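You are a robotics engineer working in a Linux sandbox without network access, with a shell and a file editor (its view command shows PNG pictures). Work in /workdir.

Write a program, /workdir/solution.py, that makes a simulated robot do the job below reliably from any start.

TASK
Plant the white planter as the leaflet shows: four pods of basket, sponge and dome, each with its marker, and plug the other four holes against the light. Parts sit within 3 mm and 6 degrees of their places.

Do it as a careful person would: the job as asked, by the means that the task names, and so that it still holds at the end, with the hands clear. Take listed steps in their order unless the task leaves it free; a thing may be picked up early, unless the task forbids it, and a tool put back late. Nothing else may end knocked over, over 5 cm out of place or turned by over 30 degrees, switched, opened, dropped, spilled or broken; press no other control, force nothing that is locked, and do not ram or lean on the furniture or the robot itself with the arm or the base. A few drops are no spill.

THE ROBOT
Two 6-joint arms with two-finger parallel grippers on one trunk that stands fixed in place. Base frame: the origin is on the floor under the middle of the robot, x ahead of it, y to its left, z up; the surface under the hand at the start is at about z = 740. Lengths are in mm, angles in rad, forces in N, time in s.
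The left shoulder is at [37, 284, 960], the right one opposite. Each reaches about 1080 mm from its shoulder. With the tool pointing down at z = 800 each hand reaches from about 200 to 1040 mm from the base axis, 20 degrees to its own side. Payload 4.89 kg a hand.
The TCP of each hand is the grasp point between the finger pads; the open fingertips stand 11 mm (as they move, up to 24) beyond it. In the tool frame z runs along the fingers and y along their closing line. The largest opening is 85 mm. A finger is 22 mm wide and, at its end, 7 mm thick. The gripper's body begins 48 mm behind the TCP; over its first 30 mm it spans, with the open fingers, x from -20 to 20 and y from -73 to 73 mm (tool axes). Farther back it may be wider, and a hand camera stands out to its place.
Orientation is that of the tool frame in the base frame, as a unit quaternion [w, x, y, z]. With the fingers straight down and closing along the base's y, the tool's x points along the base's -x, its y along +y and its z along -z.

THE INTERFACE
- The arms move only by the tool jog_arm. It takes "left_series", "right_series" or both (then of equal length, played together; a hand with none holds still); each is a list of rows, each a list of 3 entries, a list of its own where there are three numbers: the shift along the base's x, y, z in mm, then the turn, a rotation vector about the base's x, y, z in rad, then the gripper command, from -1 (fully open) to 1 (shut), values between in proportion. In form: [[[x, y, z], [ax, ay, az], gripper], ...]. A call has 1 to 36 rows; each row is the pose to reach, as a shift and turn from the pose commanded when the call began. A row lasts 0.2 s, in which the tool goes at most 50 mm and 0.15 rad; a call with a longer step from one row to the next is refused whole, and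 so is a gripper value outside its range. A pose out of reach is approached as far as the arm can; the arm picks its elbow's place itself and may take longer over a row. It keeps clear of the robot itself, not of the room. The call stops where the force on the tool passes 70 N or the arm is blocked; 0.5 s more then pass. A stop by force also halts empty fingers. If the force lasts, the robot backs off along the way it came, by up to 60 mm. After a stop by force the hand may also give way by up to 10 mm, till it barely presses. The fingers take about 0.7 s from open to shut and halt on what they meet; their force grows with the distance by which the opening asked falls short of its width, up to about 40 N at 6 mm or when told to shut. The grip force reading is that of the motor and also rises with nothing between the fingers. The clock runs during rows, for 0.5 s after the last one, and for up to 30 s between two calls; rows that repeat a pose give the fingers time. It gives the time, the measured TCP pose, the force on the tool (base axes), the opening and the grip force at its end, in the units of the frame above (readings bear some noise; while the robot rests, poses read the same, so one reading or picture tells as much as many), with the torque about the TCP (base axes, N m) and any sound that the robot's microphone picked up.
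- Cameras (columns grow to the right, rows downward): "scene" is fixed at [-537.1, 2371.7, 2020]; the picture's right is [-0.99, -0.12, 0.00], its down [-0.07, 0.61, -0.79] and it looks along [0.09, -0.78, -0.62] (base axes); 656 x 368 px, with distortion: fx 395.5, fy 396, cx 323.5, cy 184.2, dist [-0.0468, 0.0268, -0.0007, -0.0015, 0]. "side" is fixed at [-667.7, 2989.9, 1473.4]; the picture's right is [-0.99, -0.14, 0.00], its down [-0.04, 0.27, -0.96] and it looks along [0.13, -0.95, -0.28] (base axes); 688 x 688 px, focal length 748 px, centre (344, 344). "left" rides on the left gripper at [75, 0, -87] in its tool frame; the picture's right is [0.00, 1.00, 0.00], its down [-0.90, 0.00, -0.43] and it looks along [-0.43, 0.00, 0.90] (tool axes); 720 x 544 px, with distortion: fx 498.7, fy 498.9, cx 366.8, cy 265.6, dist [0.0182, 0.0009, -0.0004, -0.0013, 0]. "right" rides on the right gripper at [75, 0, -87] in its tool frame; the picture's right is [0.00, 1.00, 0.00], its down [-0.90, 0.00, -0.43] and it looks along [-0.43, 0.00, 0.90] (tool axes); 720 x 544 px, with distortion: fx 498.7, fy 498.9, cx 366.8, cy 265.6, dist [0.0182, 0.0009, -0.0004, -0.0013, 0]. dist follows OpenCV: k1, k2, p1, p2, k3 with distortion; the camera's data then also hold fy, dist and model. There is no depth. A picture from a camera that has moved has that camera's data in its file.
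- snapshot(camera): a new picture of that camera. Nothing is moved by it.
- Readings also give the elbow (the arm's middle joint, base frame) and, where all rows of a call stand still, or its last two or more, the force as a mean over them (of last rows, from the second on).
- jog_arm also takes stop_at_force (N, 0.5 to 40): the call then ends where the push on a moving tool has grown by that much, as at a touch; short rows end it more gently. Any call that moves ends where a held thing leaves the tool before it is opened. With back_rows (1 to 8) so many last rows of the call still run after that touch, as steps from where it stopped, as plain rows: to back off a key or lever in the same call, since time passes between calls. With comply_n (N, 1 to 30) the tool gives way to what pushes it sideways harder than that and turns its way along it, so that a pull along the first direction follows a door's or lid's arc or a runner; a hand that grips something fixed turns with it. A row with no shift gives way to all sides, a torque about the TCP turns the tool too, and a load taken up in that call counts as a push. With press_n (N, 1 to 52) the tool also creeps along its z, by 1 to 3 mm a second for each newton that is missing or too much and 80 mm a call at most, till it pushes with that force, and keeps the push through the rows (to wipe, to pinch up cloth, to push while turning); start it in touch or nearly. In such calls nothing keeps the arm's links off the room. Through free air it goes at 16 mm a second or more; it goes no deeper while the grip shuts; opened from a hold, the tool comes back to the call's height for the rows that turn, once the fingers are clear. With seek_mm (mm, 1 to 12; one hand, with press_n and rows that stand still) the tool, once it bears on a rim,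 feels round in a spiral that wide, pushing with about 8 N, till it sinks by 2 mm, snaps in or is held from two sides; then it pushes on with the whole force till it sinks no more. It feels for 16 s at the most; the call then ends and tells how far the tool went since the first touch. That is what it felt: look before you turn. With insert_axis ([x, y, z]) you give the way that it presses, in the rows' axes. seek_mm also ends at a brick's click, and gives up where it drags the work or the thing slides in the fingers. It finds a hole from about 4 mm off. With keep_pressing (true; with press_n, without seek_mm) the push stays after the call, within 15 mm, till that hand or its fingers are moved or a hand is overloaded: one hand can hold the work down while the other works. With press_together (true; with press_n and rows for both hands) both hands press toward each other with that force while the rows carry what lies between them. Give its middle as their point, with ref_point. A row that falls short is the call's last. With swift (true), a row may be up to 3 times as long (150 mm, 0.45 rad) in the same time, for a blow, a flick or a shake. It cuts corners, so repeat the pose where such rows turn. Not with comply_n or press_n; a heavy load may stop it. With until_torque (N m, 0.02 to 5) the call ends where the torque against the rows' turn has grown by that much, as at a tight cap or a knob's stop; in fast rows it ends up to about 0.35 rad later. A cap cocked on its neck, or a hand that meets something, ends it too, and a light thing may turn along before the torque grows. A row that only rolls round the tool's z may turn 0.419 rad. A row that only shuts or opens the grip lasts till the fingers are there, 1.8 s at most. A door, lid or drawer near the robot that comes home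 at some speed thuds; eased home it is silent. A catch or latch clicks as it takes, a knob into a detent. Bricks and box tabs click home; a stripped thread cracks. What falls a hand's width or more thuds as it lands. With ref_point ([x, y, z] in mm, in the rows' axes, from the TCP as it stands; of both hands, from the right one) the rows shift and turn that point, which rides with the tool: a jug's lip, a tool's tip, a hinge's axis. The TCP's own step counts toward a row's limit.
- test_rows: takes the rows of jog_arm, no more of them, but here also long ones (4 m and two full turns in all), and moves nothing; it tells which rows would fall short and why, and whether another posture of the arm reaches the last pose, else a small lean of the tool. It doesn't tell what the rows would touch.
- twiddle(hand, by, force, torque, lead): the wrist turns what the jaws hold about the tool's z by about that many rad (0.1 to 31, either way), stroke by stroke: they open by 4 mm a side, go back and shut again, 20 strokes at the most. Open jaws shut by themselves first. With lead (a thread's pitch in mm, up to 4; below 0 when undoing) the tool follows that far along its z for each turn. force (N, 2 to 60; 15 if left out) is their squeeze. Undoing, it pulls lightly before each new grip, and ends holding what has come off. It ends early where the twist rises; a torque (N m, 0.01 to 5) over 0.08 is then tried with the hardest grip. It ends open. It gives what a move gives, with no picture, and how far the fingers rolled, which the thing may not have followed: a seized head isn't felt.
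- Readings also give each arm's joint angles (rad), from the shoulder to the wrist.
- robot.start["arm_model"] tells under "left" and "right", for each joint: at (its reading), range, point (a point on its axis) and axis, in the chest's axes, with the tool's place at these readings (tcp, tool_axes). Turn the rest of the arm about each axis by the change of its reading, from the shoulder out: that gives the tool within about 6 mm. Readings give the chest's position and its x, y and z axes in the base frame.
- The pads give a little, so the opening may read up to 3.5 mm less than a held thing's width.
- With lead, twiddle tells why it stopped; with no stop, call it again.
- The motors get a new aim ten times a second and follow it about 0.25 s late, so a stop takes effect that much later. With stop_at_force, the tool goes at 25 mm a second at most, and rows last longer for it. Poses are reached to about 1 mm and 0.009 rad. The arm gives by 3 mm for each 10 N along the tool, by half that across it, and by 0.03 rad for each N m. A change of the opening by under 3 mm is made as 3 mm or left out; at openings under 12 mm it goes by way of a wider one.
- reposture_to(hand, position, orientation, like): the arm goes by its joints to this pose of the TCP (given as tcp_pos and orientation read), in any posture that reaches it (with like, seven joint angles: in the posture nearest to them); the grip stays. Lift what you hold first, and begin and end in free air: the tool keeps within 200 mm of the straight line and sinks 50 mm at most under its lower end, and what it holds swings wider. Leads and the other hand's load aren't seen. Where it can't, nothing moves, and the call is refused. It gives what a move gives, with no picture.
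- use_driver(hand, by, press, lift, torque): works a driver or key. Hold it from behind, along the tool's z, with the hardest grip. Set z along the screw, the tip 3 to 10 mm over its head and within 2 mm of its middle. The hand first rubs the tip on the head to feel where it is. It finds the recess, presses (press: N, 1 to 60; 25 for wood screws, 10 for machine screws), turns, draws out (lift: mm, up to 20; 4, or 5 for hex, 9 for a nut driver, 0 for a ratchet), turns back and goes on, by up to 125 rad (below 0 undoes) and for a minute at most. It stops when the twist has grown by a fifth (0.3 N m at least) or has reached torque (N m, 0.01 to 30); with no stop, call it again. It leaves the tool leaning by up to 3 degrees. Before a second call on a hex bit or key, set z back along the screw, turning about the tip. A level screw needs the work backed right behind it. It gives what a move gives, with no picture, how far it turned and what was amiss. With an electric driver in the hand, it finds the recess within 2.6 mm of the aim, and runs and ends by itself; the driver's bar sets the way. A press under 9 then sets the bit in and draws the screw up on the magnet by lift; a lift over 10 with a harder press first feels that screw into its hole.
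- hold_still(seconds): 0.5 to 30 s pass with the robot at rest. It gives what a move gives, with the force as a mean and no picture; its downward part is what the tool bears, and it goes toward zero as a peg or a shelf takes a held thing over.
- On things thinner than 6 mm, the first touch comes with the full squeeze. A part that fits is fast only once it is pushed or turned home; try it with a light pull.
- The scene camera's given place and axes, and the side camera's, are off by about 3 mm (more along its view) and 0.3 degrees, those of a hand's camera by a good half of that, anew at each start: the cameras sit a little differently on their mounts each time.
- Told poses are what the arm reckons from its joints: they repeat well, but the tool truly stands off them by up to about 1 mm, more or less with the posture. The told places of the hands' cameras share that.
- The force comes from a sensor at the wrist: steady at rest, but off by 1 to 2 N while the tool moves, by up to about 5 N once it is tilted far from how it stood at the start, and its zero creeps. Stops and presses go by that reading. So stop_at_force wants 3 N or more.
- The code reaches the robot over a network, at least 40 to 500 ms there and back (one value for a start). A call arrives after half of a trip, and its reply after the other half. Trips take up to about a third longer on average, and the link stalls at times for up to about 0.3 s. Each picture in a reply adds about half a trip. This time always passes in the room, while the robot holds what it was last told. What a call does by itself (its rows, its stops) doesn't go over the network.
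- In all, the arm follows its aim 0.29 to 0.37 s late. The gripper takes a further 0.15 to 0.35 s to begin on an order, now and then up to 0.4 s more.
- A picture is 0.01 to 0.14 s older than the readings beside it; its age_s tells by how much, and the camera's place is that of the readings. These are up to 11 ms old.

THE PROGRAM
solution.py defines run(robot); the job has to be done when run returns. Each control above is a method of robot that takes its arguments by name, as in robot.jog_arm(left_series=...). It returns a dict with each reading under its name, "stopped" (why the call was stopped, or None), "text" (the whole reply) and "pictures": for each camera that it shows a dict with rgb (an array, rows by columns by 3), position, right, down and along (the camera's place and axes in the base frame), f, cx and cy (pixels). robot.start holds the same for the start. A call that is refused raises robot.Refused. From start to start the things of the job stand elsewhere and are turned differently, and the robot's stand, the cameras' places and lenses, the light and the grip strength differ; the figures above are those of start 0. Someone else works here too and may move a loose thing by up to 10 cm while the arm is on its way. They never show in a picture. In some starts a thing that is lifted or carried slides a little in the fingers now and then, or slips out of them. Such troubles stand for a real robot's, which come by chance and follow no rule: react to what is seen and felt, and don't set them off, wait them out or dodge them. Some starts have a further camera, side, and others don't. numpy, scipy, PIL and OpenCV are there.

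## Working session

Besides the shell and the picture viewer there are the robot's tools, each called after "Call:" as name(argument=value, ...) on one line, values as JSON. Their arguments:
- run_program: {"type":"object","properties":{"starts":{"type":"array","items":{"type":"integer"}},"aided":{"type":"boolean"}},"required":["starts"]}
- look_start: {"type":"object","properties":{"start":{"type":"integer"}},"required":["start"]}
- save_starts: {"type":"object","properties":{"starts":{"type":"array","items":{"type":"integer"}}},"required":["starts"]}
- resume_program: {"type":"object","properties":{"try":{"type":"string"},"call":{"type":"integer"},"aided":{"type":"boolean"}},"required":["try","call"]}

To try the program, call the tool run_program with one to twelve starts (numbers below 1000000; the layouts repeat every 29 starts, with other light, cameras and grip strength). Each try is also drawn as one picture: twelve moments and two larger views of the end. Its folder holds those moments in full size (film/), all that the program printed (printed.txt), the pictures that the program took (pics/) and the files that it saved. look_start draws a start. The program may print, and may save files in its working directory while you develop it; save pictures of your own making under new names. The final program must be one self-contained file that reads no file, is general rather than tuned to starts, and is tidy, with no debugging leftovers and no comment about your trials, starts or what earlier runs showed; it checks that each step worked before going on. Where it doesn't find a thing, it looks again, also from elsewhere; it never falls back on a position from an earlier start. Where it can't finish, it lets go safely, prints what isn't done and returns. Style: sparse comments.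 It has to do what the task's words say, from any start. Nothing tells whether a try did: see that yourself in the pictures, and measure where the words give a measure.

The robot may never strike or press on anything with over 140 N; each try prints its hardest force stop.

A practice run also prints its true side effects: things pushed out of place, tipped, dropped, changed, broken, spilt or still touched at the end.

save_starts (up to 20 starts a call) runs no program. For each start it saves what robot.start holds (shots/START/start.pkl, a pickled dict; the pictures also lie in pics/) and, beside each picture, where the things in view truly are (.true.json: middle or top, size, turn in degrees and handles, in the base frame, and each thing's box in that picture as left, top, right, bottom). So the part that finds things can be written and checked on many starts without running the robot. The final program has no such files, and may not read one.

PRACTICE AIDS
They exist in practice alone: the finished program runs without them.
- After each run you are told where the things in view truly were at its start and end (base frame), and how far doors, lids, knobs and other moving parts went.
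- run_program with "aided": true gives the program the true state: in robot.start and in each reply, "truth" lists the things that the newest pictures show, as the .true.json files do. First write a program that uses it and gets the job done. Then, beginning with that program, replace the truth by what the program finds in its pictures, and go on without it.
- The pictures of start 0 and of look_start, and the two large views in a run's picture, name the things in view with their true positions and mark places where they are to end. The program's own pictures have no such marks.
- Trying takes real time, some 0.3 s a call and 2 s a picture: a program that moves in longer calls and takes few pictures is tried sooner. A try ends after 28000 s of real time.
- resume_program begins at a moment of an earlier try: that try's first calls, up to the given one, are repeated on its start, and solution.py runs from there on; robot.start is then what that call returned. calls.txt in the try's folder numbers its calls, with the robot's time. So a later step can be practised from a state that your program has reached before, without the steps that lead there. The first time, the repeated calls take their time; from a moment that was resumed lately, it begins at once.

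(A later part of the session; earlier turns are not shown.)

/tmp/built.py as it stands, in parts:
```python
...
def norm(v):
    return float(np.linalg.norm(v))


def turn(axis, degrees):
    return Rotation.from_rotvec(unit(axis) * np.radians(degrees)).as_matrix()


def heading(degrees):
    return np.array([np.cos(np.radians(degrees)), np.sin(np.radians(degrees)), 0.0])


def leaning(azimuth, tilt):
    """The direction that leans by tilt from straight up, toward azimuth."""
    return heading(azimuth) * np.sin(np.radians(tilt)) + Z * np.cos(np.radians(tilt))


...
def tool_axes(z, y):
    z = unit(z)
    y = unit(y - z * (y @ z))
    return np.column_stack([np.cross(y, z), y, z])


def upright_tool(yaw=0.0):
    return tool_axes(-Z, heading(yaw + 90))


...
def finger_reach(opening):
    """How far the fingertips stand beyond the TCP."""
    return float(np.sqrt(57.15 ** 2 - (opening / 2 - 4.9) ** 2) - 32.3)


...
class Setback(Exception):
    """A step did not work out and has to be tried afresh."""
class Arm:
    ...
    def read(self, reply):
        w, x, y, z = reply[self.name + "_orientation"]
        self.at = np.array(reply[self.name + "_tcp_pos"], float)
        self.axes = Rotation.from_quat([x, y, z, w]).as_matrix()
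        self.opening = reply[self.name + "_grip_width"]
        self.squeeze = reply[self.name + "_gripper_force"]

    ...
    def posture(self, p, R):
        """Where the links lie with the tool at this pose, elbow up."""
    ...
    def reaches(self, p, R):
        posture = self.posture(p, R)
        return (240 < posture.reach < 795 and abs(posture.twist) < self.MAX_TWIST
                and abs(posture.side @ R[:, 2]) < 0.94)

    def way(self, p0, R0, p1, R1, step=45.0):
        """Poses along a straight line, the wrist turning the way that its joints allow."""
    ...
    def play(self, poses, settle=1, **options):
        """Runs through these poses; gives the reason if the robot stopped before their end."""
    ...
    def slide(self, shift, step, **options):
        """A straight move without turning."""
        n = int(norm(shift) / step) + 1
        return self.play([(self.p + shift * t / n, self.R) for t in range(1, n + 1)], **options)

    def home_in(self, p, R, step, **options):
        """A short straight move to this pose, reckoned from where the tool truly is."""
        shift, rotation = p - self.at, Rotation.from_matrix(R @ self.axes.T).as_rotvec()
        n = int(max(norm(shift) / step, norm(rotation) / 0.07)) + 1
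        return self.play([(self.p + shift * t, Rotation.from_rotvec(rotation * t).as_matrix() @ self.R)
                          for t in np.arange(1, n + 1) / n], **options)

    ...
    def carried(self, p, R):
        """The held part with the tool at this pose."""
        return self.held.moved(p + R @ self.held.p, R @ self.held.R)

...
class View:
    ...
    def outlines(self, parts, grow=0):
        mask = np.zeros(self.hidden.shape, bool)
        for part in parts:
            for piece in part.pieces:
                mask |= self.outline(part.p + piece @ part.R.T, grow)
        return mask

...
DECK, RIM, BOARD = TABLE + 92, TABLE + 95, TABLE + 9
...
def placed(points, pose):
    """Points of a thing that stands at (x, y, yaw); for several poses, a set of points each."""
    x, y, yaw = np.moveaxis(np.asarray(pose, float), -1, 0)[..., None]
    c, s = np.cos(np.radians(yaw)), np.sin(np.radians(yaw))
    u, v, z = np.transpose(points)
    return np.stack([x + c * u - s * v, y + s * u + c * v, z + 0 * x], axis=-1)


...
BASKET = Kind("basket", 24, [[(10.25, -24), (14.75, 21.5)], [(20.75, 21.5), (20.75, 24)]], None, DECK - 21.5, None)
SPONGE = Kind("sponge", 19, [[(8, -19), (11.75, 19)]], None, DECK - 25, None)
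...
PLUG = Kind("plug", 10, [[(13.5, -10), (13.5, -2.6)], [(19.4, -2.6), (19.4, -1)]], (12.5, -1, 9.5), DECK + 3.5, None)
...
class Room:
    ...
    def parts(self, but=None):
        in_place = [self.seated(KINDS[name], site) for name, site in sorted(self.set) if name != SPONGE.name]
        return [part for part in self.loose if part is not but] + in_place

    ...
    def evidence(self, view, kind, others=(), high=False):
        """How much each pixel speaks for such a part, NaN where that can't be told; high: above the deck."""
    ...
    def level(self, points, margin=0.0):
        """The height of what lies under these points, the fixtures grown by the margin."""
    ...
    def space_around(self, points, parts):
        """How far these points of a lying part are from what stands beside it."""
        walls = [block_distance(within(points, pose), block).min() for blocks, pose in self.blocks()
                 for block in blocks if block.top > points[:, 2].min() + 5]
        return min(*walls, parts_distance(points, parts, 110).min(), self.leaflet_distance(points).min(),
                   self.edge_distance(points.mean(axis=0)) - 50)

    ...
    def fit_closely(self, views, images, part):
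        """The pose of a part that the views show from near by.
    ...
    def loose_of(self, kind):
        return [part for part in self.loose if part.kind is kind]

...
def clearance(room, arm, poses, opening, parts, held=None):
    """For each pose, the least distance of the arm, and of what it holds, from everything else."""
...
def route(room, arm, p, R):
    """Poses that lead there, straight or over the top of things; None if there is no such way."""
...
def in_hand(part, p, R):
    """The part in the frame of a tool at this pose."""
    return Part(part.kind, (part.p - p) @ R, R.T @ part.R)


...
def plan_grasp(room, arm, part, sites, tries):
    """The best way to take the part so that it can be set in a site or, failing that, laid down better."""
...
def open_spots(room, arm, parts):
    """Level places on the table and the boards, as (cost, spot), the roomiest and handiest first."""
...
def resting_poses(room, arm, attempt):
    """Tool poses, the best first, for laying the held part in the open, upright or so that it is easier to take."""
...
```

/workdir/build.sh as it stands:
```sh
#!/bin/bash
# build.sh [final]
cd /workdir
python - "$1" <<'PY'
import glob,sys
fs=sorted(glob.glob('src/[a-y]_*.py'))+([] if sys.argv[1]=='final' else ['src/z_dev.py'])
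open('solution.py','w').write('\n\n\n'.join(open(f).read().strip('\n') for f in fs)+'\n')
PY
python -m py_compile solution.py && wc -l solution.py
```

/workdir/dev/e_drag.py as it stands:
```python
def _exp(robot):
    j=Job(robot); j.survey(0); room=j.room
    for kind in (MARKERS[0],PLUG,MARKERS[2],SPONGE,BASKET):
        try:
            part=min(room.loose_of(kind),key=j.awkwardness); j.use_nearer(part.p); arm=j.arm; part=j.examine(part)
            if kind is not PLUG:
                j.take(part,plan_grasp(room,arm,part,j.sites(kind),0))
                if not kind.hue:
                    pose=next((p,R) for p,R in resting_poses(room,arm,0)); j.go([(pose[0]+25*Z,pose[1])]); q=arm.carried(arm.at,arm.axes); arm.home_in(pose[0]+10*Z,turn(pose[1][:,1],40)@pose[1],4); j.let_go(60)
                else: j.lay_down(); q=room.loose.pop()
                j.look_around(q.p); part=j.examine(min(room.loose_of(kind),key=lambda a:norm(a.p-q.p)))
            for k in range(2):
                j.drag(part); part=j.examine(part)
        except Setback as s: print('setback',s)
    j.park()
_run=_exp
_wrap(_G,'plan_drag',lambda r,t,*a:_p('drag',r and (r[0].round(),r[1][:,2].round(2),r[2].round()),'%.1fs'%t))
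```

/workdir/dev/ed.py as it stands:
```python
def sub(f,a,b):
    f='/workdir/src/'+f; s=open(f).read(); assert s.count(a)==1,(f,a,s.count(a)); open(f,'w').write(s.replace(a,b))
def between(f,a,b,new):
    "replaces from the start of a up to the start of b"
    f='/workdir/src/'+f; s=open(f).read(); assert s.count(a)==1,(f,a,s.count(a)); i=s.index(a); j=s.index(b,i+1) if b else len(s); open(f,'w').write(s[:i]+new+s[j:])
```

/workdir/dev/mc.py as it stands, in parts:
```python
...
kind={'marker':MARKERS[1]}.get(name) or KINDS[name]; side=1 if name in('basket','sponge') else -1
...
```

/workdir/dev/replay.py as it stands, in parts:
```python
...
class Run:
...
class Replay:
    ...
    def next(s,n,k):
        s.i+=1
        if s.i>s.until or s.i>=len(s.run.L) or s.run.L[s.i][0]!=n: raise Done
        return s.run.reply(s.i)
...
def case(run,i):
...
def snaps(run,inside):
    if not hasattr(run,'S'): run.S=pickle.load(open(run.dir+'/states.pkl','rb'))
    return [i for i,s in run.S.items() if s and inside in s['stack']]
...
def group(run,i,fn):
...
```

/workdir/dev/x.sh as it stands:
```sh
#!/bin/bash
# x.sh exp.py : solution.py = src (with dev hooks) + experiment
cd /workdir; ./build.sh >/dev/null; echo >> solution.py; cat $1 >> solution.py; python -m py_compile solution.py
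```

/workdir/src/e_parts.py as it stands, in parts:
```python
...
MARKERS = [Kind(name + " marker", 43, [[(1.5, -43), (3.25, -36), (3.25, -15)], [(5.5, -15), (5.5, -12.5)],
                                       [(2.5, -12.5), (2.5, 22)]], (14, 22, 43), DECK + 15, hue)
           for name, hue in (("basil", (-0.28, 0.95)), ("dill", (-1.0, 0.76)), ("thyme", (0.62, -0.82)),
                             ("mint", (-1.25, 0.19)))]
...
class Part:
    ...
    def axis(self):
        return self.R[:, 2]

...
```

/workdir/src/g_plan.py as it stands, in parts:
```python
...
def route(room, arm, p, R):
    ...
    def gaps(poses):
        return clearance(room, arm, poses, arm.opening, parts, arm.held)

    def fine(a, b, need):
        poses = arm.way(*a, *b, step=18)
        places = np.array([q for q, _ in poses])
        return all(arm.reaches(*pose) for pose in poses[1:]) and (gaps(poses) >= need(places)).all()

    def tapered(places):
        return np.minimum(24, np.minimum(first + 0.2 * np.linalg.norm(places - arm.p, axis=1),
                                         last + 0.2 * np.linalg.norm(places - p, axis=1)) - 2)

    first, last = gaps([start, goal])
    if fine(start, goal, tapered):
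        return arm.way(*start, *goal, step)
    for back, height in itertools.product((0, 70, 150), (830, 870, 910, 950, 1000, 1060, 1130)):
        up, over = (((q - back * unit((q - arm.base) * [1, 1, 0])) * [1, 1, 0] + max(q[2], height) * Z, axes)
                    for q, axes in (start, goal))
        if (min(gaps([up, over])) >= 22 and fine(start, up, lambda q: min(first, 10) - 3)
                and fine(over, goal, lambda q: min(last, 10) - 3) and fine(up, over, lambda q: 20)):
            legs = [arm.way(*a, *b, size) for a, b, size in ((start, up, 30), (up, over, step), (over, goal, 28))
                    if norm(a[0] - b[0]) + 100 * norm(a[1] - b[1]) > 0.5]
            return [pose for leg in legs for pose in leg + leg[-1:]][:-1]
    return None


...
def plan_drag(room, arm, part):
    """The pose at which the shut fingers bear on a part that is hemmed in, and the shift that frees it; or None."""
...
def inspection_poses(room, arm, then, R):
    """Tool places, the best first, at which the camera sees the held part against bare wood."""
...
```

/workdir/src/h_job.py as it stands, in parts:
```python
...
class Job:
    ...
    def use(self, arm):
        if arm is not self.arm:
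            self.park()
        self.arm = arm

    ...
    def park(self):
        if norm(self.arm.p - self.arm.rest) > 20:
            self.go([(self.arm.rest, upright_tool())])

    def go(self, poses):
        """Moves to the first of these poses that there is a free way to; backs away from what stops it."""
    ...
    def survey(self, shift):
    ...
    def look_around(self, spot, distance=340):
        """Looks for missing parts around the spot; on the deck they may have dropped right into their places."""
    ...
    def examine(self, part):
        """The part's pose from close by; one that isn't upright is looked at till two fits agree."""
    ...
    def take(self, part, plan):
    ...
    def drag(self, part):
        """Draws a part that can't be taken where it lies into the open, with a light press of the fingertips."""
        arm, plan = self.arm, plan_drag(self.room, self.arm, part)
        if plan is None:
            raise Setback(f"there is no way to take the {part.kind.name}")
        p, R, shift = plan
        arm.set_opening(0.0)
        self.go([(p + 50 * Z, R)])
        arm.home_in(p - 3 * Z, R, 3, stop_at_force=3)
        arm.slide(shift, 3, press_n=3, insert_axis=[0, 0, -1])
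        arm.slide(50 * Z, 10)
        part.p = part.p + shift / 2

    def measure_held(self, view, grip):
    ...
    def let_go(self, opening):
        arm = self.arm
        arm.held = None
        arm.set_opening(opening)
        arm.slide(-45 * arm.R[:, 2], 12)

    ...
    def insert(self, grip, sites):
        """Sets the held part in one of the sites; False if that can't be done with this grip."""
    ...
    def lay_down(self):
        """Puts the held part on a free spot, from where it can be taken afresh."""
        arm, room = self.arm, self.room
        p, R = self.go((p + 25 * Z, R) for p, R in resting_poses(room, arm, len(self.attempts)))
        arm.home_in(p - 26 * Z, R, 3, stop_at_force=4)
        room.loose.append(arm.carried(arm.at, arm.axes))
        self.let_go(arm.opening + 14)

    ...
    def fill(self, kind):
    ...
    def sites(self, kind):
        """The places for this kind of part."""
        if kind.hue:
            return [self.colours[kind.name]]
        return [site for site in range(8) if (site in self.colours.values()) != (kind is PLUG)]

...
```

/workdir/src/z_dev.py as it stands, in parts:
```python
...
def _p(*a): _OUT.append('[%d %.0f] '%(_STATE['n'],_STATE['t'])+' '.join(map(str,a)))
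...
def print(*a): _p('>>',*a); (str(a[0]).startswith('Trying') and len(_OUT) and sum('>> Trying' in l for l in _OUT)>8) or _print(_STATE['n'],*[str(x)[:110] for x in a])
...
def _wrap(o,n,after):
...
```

View /workdir/pics/m.png

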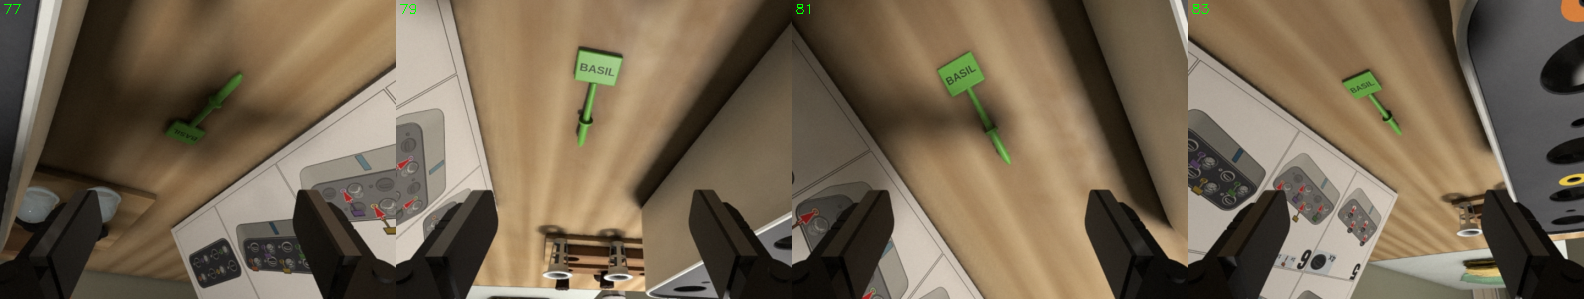

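```bash
cd /workdir/dev; cat > t61.py <<'E'
from replay import *
run=Run('046'); j,V,ks=group(run,83,'examine'); room=j.room; print(ks)
part=room.loose_of(MARKERS[0])[0]; print(part.p,part.tilt)
I=[room.evidence(v,part.kind,room.parts(but=part),False) for v in V]
for n in (2,3,4):
    q=room.fit_closely(V[:n],I[:n],part); print(q.p.round(1),round(q.tilt),q.axis.round(2),q.R[:,0].round(2),round(q.misfit,2))
out=[]
for v,im in zip(V,I):
    a=np.dstack([np.nan_to_num(im,nan=.3)*255]*3).astype(np.uint8); a[v.outlines([q]),2]=255; out.append(cv2.resize(a,None,fx=.5,fy=.5))
cv2.imwrite('../pics/m.png',np.hstack(out))
E
python t61.py; grep -n "def fit_outline" -B48 -A28 ../src/e_parts.py
```

```text
[76, 79, 81, 83]
[780.75518063 -55.17587178 750.05764671] 79.00287273967083
[787.3 -63.6 746.4] 84 [-0.09  0.99  0.11] [-0.59 -0.15  0.8 ] 0.68
[786.4 -50.5 747. ] 84 [-0.06 -0.99  0.1 ] [ 0.99 -0.08 -0.12] 0.5
[784.9 -56.  750. ] 80 [-0.1  -0.98  0.17] [-0.02 -0.17 -0.98] 0.72
129-        self.mm = 2 * (np.hypot(part.kind.half, 20) + 12) / size
130-        self.scale = norm(part.p - view.at) / view.focal[0] / self.mm
131-        self.origin = view.project(part.p) - size / 2 / self.scale
132-        warp = np.column_stack([np.eye(2), -self.origin]) * self.scale
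133-        target = cv2.warpAffine(image, warp, (size, size), borderValue=np.nan)
134-        self.known, self.target = np.isfinite(target).astype(np.float32), np.nan_to_num(target)
135-        if part.kind is BASKET:
136-            slot = cv2.getStructuringElement(cv2.MORPH_ELLIPSE, (int(5 / self.mm) * 2 + 1,) * 2)
137-            self.target = cv2.morphologyEx(self.target, cv2.MORPH_CLOSE, slot)
138-
139-    def draw(self, part):
140-        mask = np.zeros((self.size, self.size), np.float32)
141-        pixels = ((self.view.project(part.points()) - self.origin) * self.scale).astype(np.float32)
142-        start = 0
143-        for piece in part.pieces:
144-            hull = cv2.convexHull(pixels[start:start + len(piece)])[:, 0]
145-            hull -= 0.4 * np.sign(hull - hull.mean(axis=0))
146-            cv2.fillConvexPoly(mask, (hull * 16).round().astype(np.int32), 1.0, shift=4)
147-            start += len(piece)
148-        return mask * self.known
149-
150-
151-def misfit(patches, part):
152-    """0 where the outline matches the pictures, 1 where it covers nothing like the part."""
153-    wrong = area = 0
154-    for patch in patches:
155-        drawn = patch.draw(part)
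156-        near = cv2.dilate(drawn, np.ones((int(4 / patch.mm) * 2 + 1,) * 2, np.uint8))
157-        wrong += (abs(drawn - patch.target) * near).sum() * patch.mm ** 2
158-        area += drawn.sum() * patch.mm ** 2
159-    return wrong / area if area > 60 else 1.0
160-
161-
162-def unexplained(patches, part):
163-    return sum((patch.draw(part) * (1 - 2 * patch.target)).sum() * patch.mm ** 2 for patch in patches)
164-
165-
166-def shifted(part, step):
167-    return part.moved(part.p + step[:3], Rotation.from_rotvec(step[3:]).as_matrix() @ part.R)
168-
169-
170-def free_moves(part):
171-    """Unit steps (shift, rotation) in all the ways that change a part's outline."""
172-    lever = 1 / max(part.kind.half, 20)
173-    turns = part.R.T[:3 if part.kind.hue else 2] * lever * np.array([[1], [1], [3]])[:3 if part.kind.hue else 2]
174-    return np.vstack([np.eye(6)[:3], np.column_stack([0 * turns, turns])])
175-
176-
177:def fit_outline(patches, part, moves, blurs, stiffness=0.0):
178-    """Gauss-Newton steps along the given moves; stiffness pulls each of them back to the start."""
179-    gone = np.zeros(len(moves))
180-    stiffness = np.eye(len(moves)) * stiffness
181-    for width in blurs:
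182-        step = max(0.6 * width, 0.5)
183-        trials = [(shifted(part, move * step), shifted(part, -move * step)) for move in moves]
184-        normal, pull = stiffness + 0.02 * np.eye(len(moves)), -stiffness @ gone
185-        for patch in patches:
186-            def soft(image):
187-                return cv2.GaussianBlur(image, (0, 0), max(width / patch.mm, 0.9)).ravel() * patch.mm
188-            slopes = np.array([soft(patch.draw(a) - patch.draw(b)) for a, b in trials]) / (2 * step)
189-            normal = normal + width * slopes @ slopes.T
190-            pull = pull + width * slopes @ soft(patch.target * patch.known - patch.draw(part))
191-        change = np.linalg.solve(normal + 0.02 * np.diag(np.diag(normal)), pull)
192-        change *= min(1, 3 * width / max(norm(change), 1e-9))
193-        part, gone = shifted(part, change @ moves), gone + change
194-    return part
195-
196-
197-def pointing(axis, side=None):
198-    x = across(axis)[0] if side is None else unit(side - axis * (side @ axis))
199-    return np.column_stack([x, np.cross(axis, x), axis])
200-
201-
202-def poses_to_try(kind, spot):
203-    """A part turned every way, each with the bulk of it at the spot."""
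204-    bulk = {"basket": 7, "sponge": 2, "dome": 0, "plug": -3}.get(kind.name, 14)
205-    model = Part(kind, spot, np.eye(3))
```

View /workdir/pics/m.png

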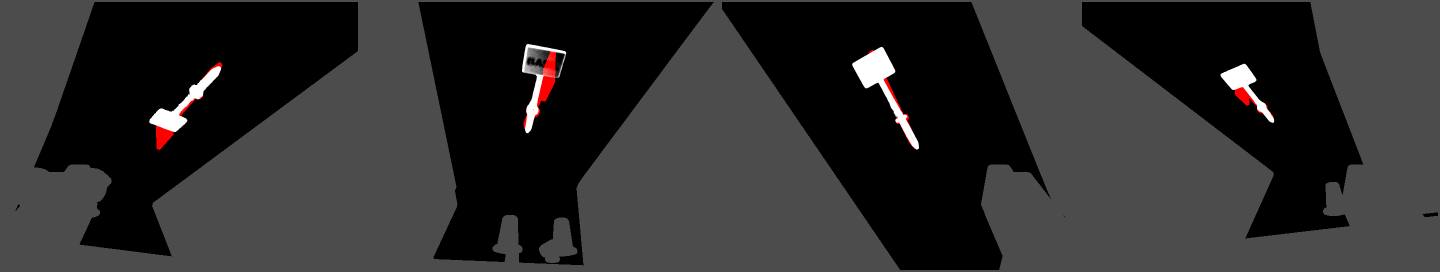

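```bash
cd /workdir/dev; cat > t60.py <<'E'
from replay import *
run=Run('046'); i=max(k for k in snaps(run,'take') if k<122)
j,arm,_=case(run,i); j.arm=arm; room=j.room; part=room.loose_of(MARKERS[2])[0]
plan=plan_grasp(room,arm,part,j.sites(MARKERS[2]),0); room.loose.remove(part); arm.held=in_hand(part,plan.p,plan.R); arm.p,arm.R=plan.p+55*Z,plan.R; arm.opening=2.7
import itertools
print([(round(c,1),s.tolist()) for c,s in open_spots(room,arm,room.parts())[:200:25]])
for p,R in itertools.islice(resting_poses(room,arm,0),0,60,4):
    p=p+25*Z; W=arm.way(arm.p+100*Z,arm.R,p+100*Z,R)
    print(p.round(),R[:,2].round(2),round(arm.carried(p,R).tilt),round(arm.posture(p,R).twist),round(arm.posture(p,R).reach),route(room,arm,p,R) is not None, clearance(room,arm,[(p,R)],2.7,room.parts(),arm.held).round(),[round(max(arm.posture(*w).reach for w in W)),round(max(abs(arm.posture(*w).side@w[1][:,2]) for w in W),2)])
E
python t60.py
```

```text
[(np.float64(4.3), [530.0, -450.0, 740.0]), (np.float64(5.3), [770.0, -15.0, 740.0]), (np.float64(5.7), [785.0, -75.0, 740.0]), (np.float64(6.3), [785.0, 60.0, 740.0]), (np.float64(7.0), [755.0, -465.0, 740.0]), (np.float64(8.3), [815.0, -75.0, 740.0]), (np.float64(9.2), [500.0, -90.0, 740.0]), (np.float64(11.4), [830.0, -75.0, 740.0])]
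[ 770. -133.  813.] [-0.    0.87 -0.5 ] 60 -81 603 False [26.] [609, np.float64(0.86)]
[ 770. -131.  819.] [-0.    0.83 -0.56] 56 -83 603 False [26.] [612, np.float64(0.83)]
[ 755. -146.  819.] [-0.    0.83 -0.56] 56 -81 587 False [25.] [597, np.float64(0.83)]
[ 770. -144.  824.] [ 0.    0.79 -0.62] 52 96 603 False [26.] [615, np.float64(0.79)]
[ 770. -129.  824.] [ 0.    0.79 -0.62] 52 94 605 False [25.] [616, np.float64(0.79)]
[770.  19. 819.] [ 0.    0.83 -0.56] 56 76 640 False [23.] [643, np.float64(0.82)]
[ 785. -116.  819.] [ 0.    0.83 -0.56] 56 94 620 False [15.] [628, np.float64(0.83)]
[ 755. -144.  824.] [-0.    0.79 -0.62] 52 -83 588 False [25.] [600, np.float64(0.79)]
[ 755. -129.  824.] [-0.    0.79 -0.62] 52 -85 590 False [21.] [601, np.float64(0.79)]
[ 770. -142.  829.] [-0.    0.74 -0.67] 48 -86 605 False [26.] [620, np.float64(0.74)]
[ 770. -127.  829.] [-0.    0.74 -0.67] 48 -87 607 False [26.] [621, np.float64(0.74)]
[785. -26. 819.] [-0.    0.83 -0.56] 56 -98 639 False [26.] [644, np.float64(0.83)]
[770. -82. 829.] [ 0.    0.74 -0.67] 48 87 616 False [25.] [628, np.float64(0.74)]
[ 785. -114.  824.] [ 0.    0.79 -0.62] 52 92 622 False [23.] [633, np.float64(0.79)]
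[ 755. -142.  829.] [ 0.    0.74 -0.67] 48 94 590 False [26.] [605, np.float64(0.74)]
```

```bash
cd /workdir/dev; sed -i '/^print(\[(round/,$d' t60.py; cat >> t60.py <<'E'
p,R=next(resting_poses(room,arm,0)); p=p+25*Z; parts=room.parts()
def G(a,b):
    W=arm.way(*a,*b,step=18); return all(arm.reaches(*w) for w in W[1:]),clearance(room,arm,W,2.7,parts,arm.held).round().astype(int).tolist()
print(clearance(room,arm,[(arm.p,arm.R)],2.7,parts,arm.held))
for h in (910,1000,1130):
    up=(arm.p*[1,1,0]+h*Z,arm.R); over=(p*[1,1,0]+h*Z,R)
    print(h,G((arm.p,arm.R),up),G(up,over),G(over,(p,R)),sep='\n  ')
print(room.leaflet,room.planter)
E
python t60.py | cut -c1-200
```

```text
[15.08814096]
910
  (True, [15])
  (True, [16, 17, 17, 18, 18, 18, 18, 18, 18, 18, 18, 18, 18, 18, 18, 18, 18, 18, 19, 20, 21, 22, 23, 25, 27, 29, 32, 32, 32, 32, 32, 32])
  (True, [32, 32, 32, 32, 32, 26])
1000
  (True, [15, 15, 15, 15, 15, 15])
  (True, [16, 17, 17, 18, 18, 18, 18, 18, 18, 18, 18, 18, 18, 18, 18, 18, 18, 18, 19, 20, 21, 22, 23, 25, 27, 29, 32, 32, 32, 32, 32, 32])
  (True, [32, 32, 32, 32, 32, 32, 32, 32, 32, 32, 26])
1130
  (True, [15, 15, 15, 15, 15, 15, 15, 15, 15, 15, 15, 15, 15])
  (True, [16, 17, 17, 18, 18, 18, 18, 18, 18, 18, 18, 18, 18, 18, 18, 18, 18, 18, 19, 20, 21, 22, 23, 25, 27, 29, 32, 32, 32, 32, 32, 32])
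  (True, [32, 32, 32, 32, 32, 32, 32, 32, 32, 32, 32, 32, 32, 32, 32, 32, 32, 26])
[963.88644782 -77.36676677 -90.96785654] [622.33136485 -26.88621132 267.33034506]
```

```bash
cd /workdir/dev; python - <<'E'
from ed import *
sub('g_plan.py','''    for back, height in itertools.product((0, 70, 150), (830, 870, 910, 950, 1000, 1060, 1130)):
''','''    for margin, back, height in itertools.product((20, 9), (0, 70, 150), (830, 870, 910, 950, 1000, 1060, 1130)):
''')
sub('g_plan.py','''        if (min(gaps([up, over])) >= 22 and fine''','''        if (min(gaps([up, over])) >= margin + 2 and fine''')
sub('g_plan.py','''fine(up, over, lambda q: 20)):''','''fine(up, over, lambda q: margin)):''')
sub('h_job.py','''        part.p = part.p + shift / 2
''','''        self.room.loose.remove(part)
        self.look_around(part.p + shift, 300)
''')
sub('h_job.py','''            if plan is None:
                raise Setback(f"there is no way to take the {kind.name}")
            self.take(part, plan)
            if plan.site is None or not self.insert(plan.grip, sites):
                self.lay_down()
''','''            if plan is None:
                return self.drag(part)
            self.take(part, plan)
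            if plan.site is None or not self.insert(plan.grip, sites):
                self.lay_down()
''')
sub('h_job.py','''        arm, plan = self.arm, plan_drag(self.room, self.arm, part)
        if plan is None:''','''        arm, plan = self.arm, part.cut == -99 and plan_drag(self.room, self.arm, part)
        if not plan:''')
s=open('e_drag.py').read()
s=s.replace("j.drag(part); part=j.examine(part)","j.drag(part); part=j.examine(min(room.loose_of(kind),key=lambda a:norm(a.p-part.p)))").replace("(MARKERS[0],PLUG,MARKERS[2],SPONGE,BASKET)","(MARKERS[2],MARKERS[0],SPONGE,BASKET)").replace("range(2)","range(3 if kind.hue else 1)")
open('e_drag.py','w').write(s)
E
cd ..; dev/x.sh dev/e_drag.py; cd dev;  export OMP_NUM_THREADS=1; (timeout 560 python mc.py plug 1 60 > /tmp/a.txt 2>&1 &  timeout 560 python mc.py marker 1 60 > /tmp/b.txt 2>&1; wait); cat /tmp/a.txt /tmp/b.txt | cut -c1-150
```

```text
plug 0 board [ 118. -121.] planter [ 407. -100.] t0 az/board 91 gap 11 parts 22 leaf 334 2s  push None 2s
plug 12 board [129. -87.] planter [420. -67.] t0 az/board 91 gap 23 parts 37 leaf 315 2s  push None 2s
plug 27 board [112.  42.] planter [415.  85.] t0 az/board 90 gap 5 parts 15 leaf 189 4s  push None 4s
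plug 29 board [117. -51.] planter [  53. -420.] t0 az/board 90 gap 10 parts 22 leaf 307 2s  push None 2s
plug none 4 of 60
marker 0 board [ 118. -121.] planter [ 407. -100.] t94 az/board 73 gap 24 parts 37 leaf 316 1s  push None 1s
marker 12 board [129. -87.] planter [421. -68.] t94 az/board 89 gap 28 parts 47 leaf 295 2s  push None 2s
marker 17 board [ 40. -40.] planter [  44. -343.] t94 az/board 95 gap 9 parts 36 leaf 234 0s  push [10. 39.  0.] 0s
marker 25 board [38. 40.] planter [ 256. -290.] t94 az/board 102 gap 12 parts 28 leaf 208 0s  push [10. 39.  0.] 0s
marker 26 board [117. -51.] planter [433. 137.] t94 az/board 85 gap 12 parts 27 leaf 269 5s  push None 5s
marker 28 board [-504.    5.] planter [-195.  -32.] t94 az/board 92 gap 22 parts 68 leaf 82 0s  push [-29.  -8.   0.] 0s
marker 30 board [-465.   23.] planter [-164.   86.] t94 az/board 31 gap 9 parts 91 leaf 170 0s  push [ 52. -30.   0.] 0s
marker 35 board [ 40. -39.] planter [  45. -342.] t94 az/board 95 gap 9 parts 37 leaf 233 0s  push [10. 39.  0.] 0s
marker 41 board [  97. -103.] planter [  -2. -413.] t94 az/board 94 gap 4 parts 18 leaf 318 1s  push None 1s
marker 45 board [-488.  -28.] planter [-177.  -35.] t94 az/board 74 gap 8 parts 56 leaf 201 0s  push [-20.   0.   0.] 0s
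marker 55 board [ 97. 141.] planter [ 373. -285.] t94 az/board 138 gap 17 parts 27 leaf 232 2s  push [69. 40.  0.] 2s
marker none 11 of 60
```

Call:
run_program(starts=[0], aided=true)

```text
start 0: the program ran to its end; ended at 747 s after 307 calls; force stops 0; side effects: none; picture: runs/047_start0/film.png
truly, at the start (base frame, mm): white planter middle [622.0, -27.0, 787.0], turned -92.0 degrees; pod basket middle [514.0, 239.0, 773.0], turned -110.0 degrees; sown peat sponge middle [517.0, 385.0, 750.0], turned 177.0 degrees; pod dome middle [495.0, -172.0, 756.0], turned 31.0 degrees; hole plug middle [529.0, -290.0, 759.0], turned 65.0 degrees; basil marker middle [551.0, -384.0, 794.0], turned -90.0 degrees; pod basket middle [632.0, 217.0, 773.0], turned -109.0 degrees; sown peat sponge middle [690.0, 382.0, 750.0], turned -22.0 degrees; pod dome middle [602.0, -252.0, 765.0], turned 154.0 degrees; hole plug middle [623.0, -317.0, 759.0], turned -65.0 degrees; dill marker middle [623.0, -384.0, 794.0], turned -90.0 degrees; pod basket middle [702.0, 213.0, 773.0], turned -102.0 degrees; sown peat sponge middle [695.0, 326.0, 768.0], turned -90.0 degrees; pod dome middle [695.0, -244.0, 765.0], turned -90.0 degrees; hole plug middle [695.0, -317.0, 759.0], turned -40.0 degrees; thyme marker middle [695.0, -384.0, 794.0], turned -90.0 degrees
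truly, at the end (base frame, mm): white planter middle [622.0, -27.0, 787.0], turned -92.0 degrees; pod basket middle [722.0, 521.0, 755.0], turned 39.0 degrees; sown peat sponge middle [517.0, 385.0, 750.0], turned 177.0 degrees; pod dome middle [495.0, -172.0, 756.0], turned 31.0 degrees; hole plug middle [529.0, -290.0, 759.0], turned 65.0 degrees; pod basket middle [632.0, 217.0, 773.0], turned -109.0 degrees; sown peat sponge middle [690.0, 382.0, 750.0], turned -22.0 degrees; pod dome middle [602.0, -252.0, 765.0], turned 154.0 degrees; hole plug middle [623.0, -317.0, 759.0], turned -65.0 degrees; dill marker middle [623.0, -384.0, 794.0], turned -90.0 degrees; pod basket middle [702.0, 213.0, 773.0], turned -102.0 degrees; sown peat sponge middle [618.0, 503.0, 750.0], turned -89.0 degrees; pod dome middle [695.0, -244.0, 765.0], turned -90.0 degrees; hole plug middle [695.0, -317.0, 759.0], turned -40.0 degrees; thyme marker middle [792.0, -47.0, 744.0], turned 0.0 degrees; pod basket middle [787.0, 216.0, 773.0], turned 63.0 degrees
```

```bash
cd /workdir; grep -h "examine\|drag\|setback" runs/047_start0/dev.txt | sed 's/array//g' | cut -c1-120; cd dev; python - <<'E'
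from replay import *
for s in (187,188,189,190,191,193):
    run=Run('043_start%d'%s); i=snaps(run,'examine')[-1]; j,arm,_=case(run,i); r=j.room
    print(s,r.table.min(0)[:2],r.table.max(0)[:2],r.boards[-1][1].round(),r.planter.round())
E
```

```text
[42 101] examine thyme  [695.2, -383.9, 794.0] t0 az0 m0.11 sunk  | true d[0.2, 0.1, 0.0] t0 y-90
[68 162] examine thyme  [769.7, -68.6, 750.0] t80 az-90 m0.11  | true d[-0.3, 0.4, -0.0] t80 y90
[68 162] drag (([ 770., -100.,  780.]), ([-0., -0., -1.]), ([20.,  0.,  0.])) 0.1s
[86 203] examine thyme  [782.9, -70.4, 744.6] t94 az-90 m0.06  | true d[-0.1, 0.6, -0.4] t94 y0
[86 203] drag (([ 783., -102.,  767.]), ([-0., -0., -1.]), ([10., 17.,  0.])) 0.2s
[104 247] examine thyme  [787.2, -61.4, 744.6] t94 az-90 m0.07  | true d[0.2, 0.6, 0.6] t94 y0
[104 247] drag (([787., -93., 767.]), ([-0., -0., -1.]), ([ 5., 19.,  0.])) 0.2s
[122 290] examine thyme  [791.8, -46.2, 744.6] t94 az-90 m0.07  | true d[-0.2, 0.8, 0.6] t94 y0
[126 302] examine basil  [551.4, -383.8, 794.0] t0 az0 m0.08 sunk  | true d[0.4, 0.2, 0.0] t0 y-90
[153 372] examine basil  [770.8, 48.9, 750.0] t79 az-88 m0.14  | true d[0.8, -0.1, -0.0] t80 y-89
[153 372] drag (([772.,  18., 781.]), ([-0., -0., -1.]), ([-15.,  26.,   0.])) 0.2s
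[173 421] examine basil  [752.2, 67.3, 744.6] t94 az-92 m0.09  | true d[0.2, 0.3, -0.4] t94 y-2
[173 421] drag (([751.,  35., 767.]), ([-0., -0., -1.]), ([10., 17.,  0.])) 0.2s
[194 474] examine basil  [759.9, 78.9, 744.6] t94 az-92 m0.09  | true d[-0.1, -0.1, 0.6] t94 y-2
[194 474] drag (([759.,  47., 767.]), ([-0., -0., -1.]), ([17., 10.,  0.])) 0.3s
[214 524] examine basil  [774.2, 86.8, 744.6] t94 az-92 m0.23  | true d[0.2, -0.2, 0.6] t94 y-2
[219 537] examine sponge [695.0, 326.2, 768.0] t0 az0 m0.20 sunk  | true d[-0.0, 0.2, 0.0] t0 y-90
[243 593] examine sponge [609.0, 502.7, 750.3] t83 az6 m0.13  | true d[-0.0, -0.3, 0.3] t84 y-88
[243 593] drag (([609., 503., 781.]), ([-0., -0., -1.]), ([20.,  0.,  0.])) 0.2s
[261 637] examine sponge [618.8, 502.5, 750.9] t81 az7 m0.11  | true d[0.8, -0.5, 0.9] t84 y-89
[265 646] examine basket [514.6, 238.8, 773.0] t0 az0 m0.10  | true d[0.6, -0.2, 0.0] t0 y-110
[289 702] examine basket [727.6, 529.2, 756.5] t80 az-32 m0.12  | true d[0.6, 0.2, 1.5] t77 y22
[289 702] drag (([728., 529., 787.]), ([-0., -0., -1.]), ([-14., -14.,   0.])) 0.1s
[306 744] examine basket [722.5, 521.7, 756.2] t79 az-40 m0.11  | true d[0.5, 0.7, 1.2] t77 y39
187 [ 298. -594.] [1098.  610.] [ 506. -308.  -91.] [463. -12. -87.]
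188 [ 350. -650.] [1146.  554.] [ 573. -367.  -91.] [557. -22. -33.]
189 [ 446. -598.] [1238.  602.] [ 658. -309.  -90.] [683.  22. 243.]
190 [ 446. -650.] [1238.  554.] [ 659. -359.  -90.] [649. -49. 265.]
191 [ 498. -598.] [1238.  602.] [ 707. -318.  -93.] [751. -13. 263.]
193 [ 298. -598.] [1098.  606.] [ 509. -310.  -90.] [513.  -7. -15.]
```

```bash
cd /workdir/dev; python - <<'E'
from ed import *
between('g_plan.py','''def plan_drag(''','''def inspection_poses(''','''def plan_drag(room, arm, part):
    """The pose at which the shut fingers bear on a part that is hemmed in, and the shift that frees it; or None."""
    parts, points, presses, shifts = room.parts(but=part), part.points(), [], []
    spot = part.p + (32 * part.axis if part.kind.hue else 6 * Z)

    def free(p, R):
        poses = [(p, R), (p + 50 * Z, R)]
        return all(arm.reaches(*pose) for pose in poses) and (clearance(room, arm, poses, 0, parts) > [1, 9]).all()

    for (azimuth, lean), yaw in itertools.product([(0, 0), *itertools.product(range(0, 360, 45), (10, 20, 35))],
                                                  range(0, 360, 45)):
        R = tool_axes(-leaning(azimuth, lean), heading(yaw))
        p = spot - finger_reach(0) * R[:, 2] + 11 * np.sin(np.radians(lean)) * Z
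        if free(p, R):
            presses.append((lean / 10 + abs(arm.posture(p, R).twist) / 100, p, R))
    least = min(room.space_around(points, parts), 3) - 1.5
    for azimuth in range(0, 360, 15):
        for length in range(10, 201, 10):
            shift = length * heading(azimuth)
            space = room.space_around(points + shift, parts)
            if space < least or room.level(part.p) == DECK > room.level(part.p + shift, -25):
                break
            shifts += [(length / 10 - min(space, 45), shift)] * (length > 20)
    options = [(cost + extra, p, R, shift) for cost, p, R in presses for extra, shift in shifts]
    for _, p, R, shift in sorted(options, key=lambda option: option[0])[:3000]:
        if all(free(q, R) for q in np.linspace(p + shift, p, int(norm(shift) / 15) + 1)):
            return p, R, shift
    return None


''')
E
export OMP_NUM_THREADS=1; (timeout 560 python mc.py plug 1 60 > /tmp/a.txt 2>&1 &  timeout 560 python mc.py marker 1 60 > /tmp/b.txt 2>&1; wait); cat /tmp/a.txt /tmp/b.txt | cut -c1-150; (timeout 300 python mc.py basket 1 50 > /tmp/a.txt 2>&1 &  timeout 300 python mc.py dome 1 50 > /tmp/b.txt 2>&1; wait); cat /tmp/a.txt /tmp/b.txt | cut -c1-150
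```

```text
plug 0 board [ 118. -121.] planter [ 407. -100.] t0 az/board 91 gap 11 parts 22 leaf 334 0s  push [ 26. -15.   0.] 0s
plug 12 board [129. -87.] planter [420. -67.] t0 az/board 91 gap 23 parts 37 leaf 315 1s  push [-29.  -8.   0.] 1s
plug 27 board [112.  42.] planter [415.  85.] t0 az/board 90 gap 5 parts 15 leaf 189 0s  push None 0s
plug 29 board [117. -51.] planter [  53. -420.] t0 az/board 90 gap 10 parts 22 leaf 307 0s  push None 0s
plug none 4 of 60
marker 0 board [ 118. -121.] planter [ 407. -100.] t94 az/board 73 gap 24 parts 37 leaf 316 0s  push None 0s
marker 12 board [129. -87.] planter [421. -68.] t94 az/board 89 gap 28 parts 47 leaf 295 1s  push [-15. -26.   0.] 1s
marker 17 board [ 40. -40.] planter [  44. -343.] t94 az/board 95 gap 9 parts 36 leaf 234 0s  push [10. 39.  0.] 0s
marker 25 board [38. 40.] planter [ 256. -290.] t94 az/board 102 gap 12 parts 28 leaf 208 0s  push [20. 35.  0.] 0s
marker 26 board [117. -51.] planter [433. 137.] t94 az/board 85 gap 12 parts 27 leaf 269 1s  push [ 26. -15.   0.] 1s
marker 28 board [-504.    5.] planter [-195.  -32.] t94 az/board 92 gap 22 parts 68 leaf 82 0s  push [-135.  -36.    0.] 0s
marker 30 board [-465.   23.] planter [-164.   86.] t94 az/board 31 gap 9 parts 91 leaf 170 0s  push [ 52. -30.   0.] 0s
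marker 35 board [ 40. -39.] planter [  45. -342.] t94 az/board 95 gap 9 parts 37 leaf 233 0s  push [10. 39.  0.] 0s
marker 41 board [  97. -103.] planter [  -2. -413.] t94 az/board 94 gap 4 parts 18 leaf 318 0s  push None 0s
marker 45 board [-488.  -28.] planter [-177.  -35.] t94 az/board 74 gap 8 parts 56 leaf 201 0s  push [-120.    0.    0.] 0s
marker 55 board [ 97. 141.] planter [ 373. -285.] t94 az/board 138 gap 17 parts 27 leaf 232 0s  push [ 35. -20.   0.] 0s
marker none 11 of 60
basket 18 board [101. -62.] planter [-196.   -9.] t77 az/board 79 gap 20 parts 56 leaf 272 0s  push [-39. -10.   0.] 0s
basket 21 board [ 88. -27.] planter [-195.  -32.] t77 az/board 92 gap 11 parts 51 leaf 217 1s  push [184. -49.   0.] 1s
basket 22 board [145. 148.] planter [-164.   86.] t77 az/board 29 gap 6 parts 93 leaf 4 0s  push [-20.  35.   0.] 0s
basket none 3 of 50
dome 0 board [ 118. -121.] planter [ 407. -100.] t0 az/board 91 gap 11 parts 23 leaf 331 0s  push [ 26. -15.   0.] 0s
dome 12 board [129. -87.] planter [421. -67.] t104 az/board 89 gap 22 parts 33 leaf 318 1s  push [ 26. -15.   0.] 1s
dome 16 board [-348.  161.] planter [-48. 133.] t180 az/board 139 gap 37 parts 74 leaf -4 0s  push [-23. -87.   0.] 0s
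dome 27 board [112.  42.] planter [415.  84.] t180 az/board 132 gap 5 parts 13 leaf 192 1s  push [-21. -21.   0.] 1s
dome 28 board [117. -51.] planter [428. -52.] t104 az/board 85 gap 11 parts 20 leaf 318 1s  push None 1s
dome none 5 of 50
```

```bash
cd /workdir/dev; python - <<'E'
from ed import *
sub('h_job.py','''        arm.home_in(p - 3 * Z, R, 3, stop_at_force=3)
        arm.slide(shift, 3, press_n=3, insert_axis=[0, 0, -1])
''','''        arm.home_in(p - 3 * Z, R, 1.5, stop_at_force=3)
        arm.play([(arm.p + shift * t, arm.R) for t in np.r_[[0] * 4, np.linspace(0, 1, int(norm(shift) / 4) + 2)]],
                 press_n=3, insert_axis=[0, 0, -1])
''')
E
cat > e_chan.py <<'E'
def _exp(robot):
    j=Job(robot); j.survey(0); room=j.room; j.fill(BASKET); arm=j.left; j.use(arm); pose=room.boards[1][1]
    for v,lean in ((60,50),(-60,-50)):
        part=j.examine(min([q for q in room.loose_of(SPONGE) if q.tilt<5],key=lambda q:abs(q.p[0]-pose[0]-v)))
        j.take(part,plan_grasp(room,arm,part,j.sites(SPONGE),0))
        spot=placed(np.array([[-3.5,v,BOARD+26]]),pose)[0]; d=heading(pose[2]+90)
        for flip in (0,180):
            R=turn(np.cross(Z,d),lean)@turn(Z,pose[2]+90+flip)@upright_tool()@arm.held.R@arm.held.R.T; R=turn(np.cross(Z,d),lean)@turn(Z,pose[2]+90+flip)@upright_tool(); p=spot-R@arm.held.p
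            if arm.reaches(p,R): break
        j.go([(p+40*Z,R)]); arm.home_in(p+4*Z,R,3,stop_at_force=4); j.let_go(34); j.look_around(spot)
    j.fill(SPONGE); j.park()
_run=_exp
_wrap(_G,'plan_drag',lambda r,t,*a:_p('drag',r and (r[0].round(),r[1][:,2].round(2),r[2].round()),'%.1fs'%t))
E
cd ..; dev/x.sh dev/e_chan.py
```

```text
(no output)
```

Call:
run_program(starts=[2], aided=true)

```text
start 2: the program ran to its end; ended at 322 s after 148 calls; force stops 0; side effects: pl sponge is still touched; picture: runs/048_start2/film.png
truly, at the start (base frame, mm): white planter middle [505.0, -2.0, 787.0], turned -65.0 degrees; pod basket middle [398.0, 217.0, 773.0], turned -112.0 degrees; sown peat sponge middle [370.0, 308.0, 768.0], turned -43.0 degrees; pod basket middle [473.0, 251.0, 773.0], turned -90.0 degrees; sown peat sponge middle [473.0, 326.0, 768.0], turned -90.0 degrees; pod basket middle [550.0, 285.0, 773.0], turned 76.0 degrees; sown peat sponge middle [538.0, 386.0, 750.0], turned 19.0 degrees; pod dome middle [540.0, -245.0, 765.0], turned -86.0 degrees; hole plug middle [545.0, -318.0, 759.0], turned -36.0 degrees; thyme marker middle [549.0, -384.0, 794.0], turned -86.0 degrees; pod basket middle [617.0, 251.0, 773.0], turned -90.0 degrees; sown peat sponge middle [617.0, 326.0, 768.0], turned -90.0 degrees; pod dome middle [611.0, -240.0, 765.0], turned -86.0 degrees; hole plug middle [616.0, -313.0, 759.0], turned -11.0 degrees; mint marker middle [621.0, -380.0, 794.0], turned -86.0 degrees; dome board middle [508.0, -312.0, 759.0], turned -86.0 degrees
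truly, at the end (base frame, mm): white planter middle [505.0, -2.0, 787.0], turned -65.0 degrees; pod basket middle [426.0, 93.0, 810.0], turned -128.0 degrees; sown peat sponge middle [370.0, 308.0, 768.0], turned -43.0 degrees; pod dome middle [360.0, -265.0, 765.0], turned 50.0 degrees; hole plug middle [401.0, -327.0, 759.0], turned -86.0 degrees; basil marker middle [405.0, -394.0, 794.0], turned -86.0 degrees; pod basket middle [515.0, 55.0, 810.0], turned -109.0 degrees; sown peat sponge middle [473.0, 327.0, 884.0], turned -91.0 degrees; pod dome middle [468.0, -250.0, 765.0], turned -86.0 degrees; hole plug middle [473.0, -323.0, 759.0], turned -61.0 degrees; dill marker middle [477.0, -389.0, 794.0], turned -86.0 degrees; pod basket middle [486.0, -38.0, 810.0], turned 36.0 degrees; sown peat sponge middle [538.0, 386.0, 750.0], turned 19.0 degrees; pod dome middle [540.0, -245.0, 765.0], turned -86.0 degrees; hole plug middle [545.0, -318.0, 759.0], turned -36.0 degrees; thyme marker middle [549.0, -384.0, 794.0], turned -86.0 degrees
Traceback (most recent call last):
  File "solution.py", line 2117, in run
    try: _run(_Rec(robot))
         ~~~~^^^^^^^^^^^^^
  File "solution.py", line 2134, in _exp
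    j.go([(p+40*Z,R)]); arm.home_in(p+4*Z,R,3,stop_at_force=4); j.let_go(34); j.look_around(spot)
    ~~~~^^^^^^^^^^^^^^
  File "solution.py", line 1603, in go
    raise Setback("there is no free way for the arm")
<run_path>.Setback: there is no free way for the arm
```

```bash
cd /workdir/dev; cat > e_chan.py <<'E'
def _exp(robot):
    j=Job(robot); j.survey(0); room=j.room; j.fill(BASKET); arm=j.left; j.use(arm); pose=room.boards[1][1]
    for v in (60,-60):
        part=j.examine(min([q for q in room.loose_of(SPONGE) if q.tilt<5],key=lambda q:abs(q.p[0]-pose[0]-v)))
        j.take(part,plan_grasp(room,arm,part,j.sites(SPONGE),0)); d=heading(pose[2]+90)
        def poses():
            for dv,lean,flip in itertools.product((0,20,-20,40),(-50,50,-40,40),(0,180)):
                spot=placed(np.array([[-3.5,v+dv,BOARD+30]]),pose)[0]
                R=turn(np.cross(Z,d),lean)@turn(Z,pose[2]+90+flip)@upright_tool(); p=spot-R@arm.held.p
                if arm.reaches(p,R) and clearance(room,arm,[(p,R),(p+40*Z,R)],30,room.parts()).min()>1: yield p+40*Z,R
        p,R=j.go(poses()); arm.home_in(p-40*Z,R,3,stop_at_force=4); spot=arm.carried(arm.at,arm.axes).p; j.let_go(30); j.look_around(spot)
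    j.fill(SPONGE); j.park()
_run=_exp
_wrap(_G,'plan_drag',lambda r,t,*a:_p('drag',r and (r[0].round(),r[1][:,2].round(2),r[2].round()),'%.1fs'%t))
E
cd ..; dev/x.sh dev/e_chan.py
```

```text
(no output)
```

Call:
run_program(starts=[2], aided=true)

```text
start 2: the program ran to its end; ended at 692 s after 305 calls; force stops 0; side effects: none; picture: runs/049_start2/film.png
truly, at the start (base frame, mm): white planter middle [505.0, -2.0, 787.0], turned -65.0 degrees; pod basket middle [398.0, 217.0, 773.0], turned -112.0 degrees; sown peat sponge middle [370.0, 308.0, 768.0], turned -43.0 degrees; pod basket middle [473.0, 251.0, 773.0], turned -90.0 degrees; sown peat sponge middle [473.0, 326.0, 768.0], turned -90.0 degrees; pod basket middle [550.0, 285.0, 773.0], turned 76.0 degrees; sown peat sponge middle [538.0, 386.0, 750.0], turned 19.0 degrees; pod dome middle [540.0, -245.0, 765.0], turned -86.0 degrees; hole plug middle [545.0, -318.0, 759.0], turned -36.0 degrees; thyme marker middle [549.0, -384.0, 794.0], turned -86.0 degrees; pod basket middle [617.0, 251.0, 773.0], turned -90.0 degrees; sown peat sponge middle [617.0, 326.0, 768.0], turned -90.0 degrees; pod dome middle [611.0, -240.0, 765.0], turned -86.0 degrees; hole plug middle [616.0, -313.0, 759.0], turned -11.0 degrees; mint marker middle [621.0, -380.0, 794.0], turned -86.0 degrees; dome board middle [508.0, -312.0, 759.0], turned -86.0 degrees
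truly, at the end (base frame, mm): white planter middle [505.0, -2.0, 787.0], turned -65.0 degrees; pod basket middle [426.0, 93.0, 810.0], turned -126.0 degrees; sown peat sponge middle [427.0, 93.0, 807.0], turned -55.0 degrees; pod dome middle [360.0, -265.0, 765.0], turned 50.0 degrees; hole plug middle [401.0, -327.0, 759.0], turned -86.0 degrees; basil marker middle [405.0, -394.0, 794.0], turned -86.0 degrees; pod basket middle [514.0, 54.0, 810.0], turned -94.0 degrees; sown peat sponge middle [514.0, 55.0, 807.0], turned -130.0 degrees; pod dome middle [468.0, -250.0, 765.0], turned -86.0 degrees; hole plug middle [473.0, -323.0, 759.0], turned -61.0 degrees; dill marker middle [477.0, -389.0, 794.0], turned -86.0 degrees; pod basket middle [487.0, -38.0, 810.0], turned 38.0 degrees; sown peat sponge middle [488.0, -38.0, 807.0], turned -51.0 degrees; pod dome middle [540.0, -245.0, 765.0], turned -86.0 degrees; hole plug middle [545.0, -318.0, 759.0], turned -36.0 degrees; thyme marker middle [549.0, -384.0, 794.0], turned -86.0 degrees
```

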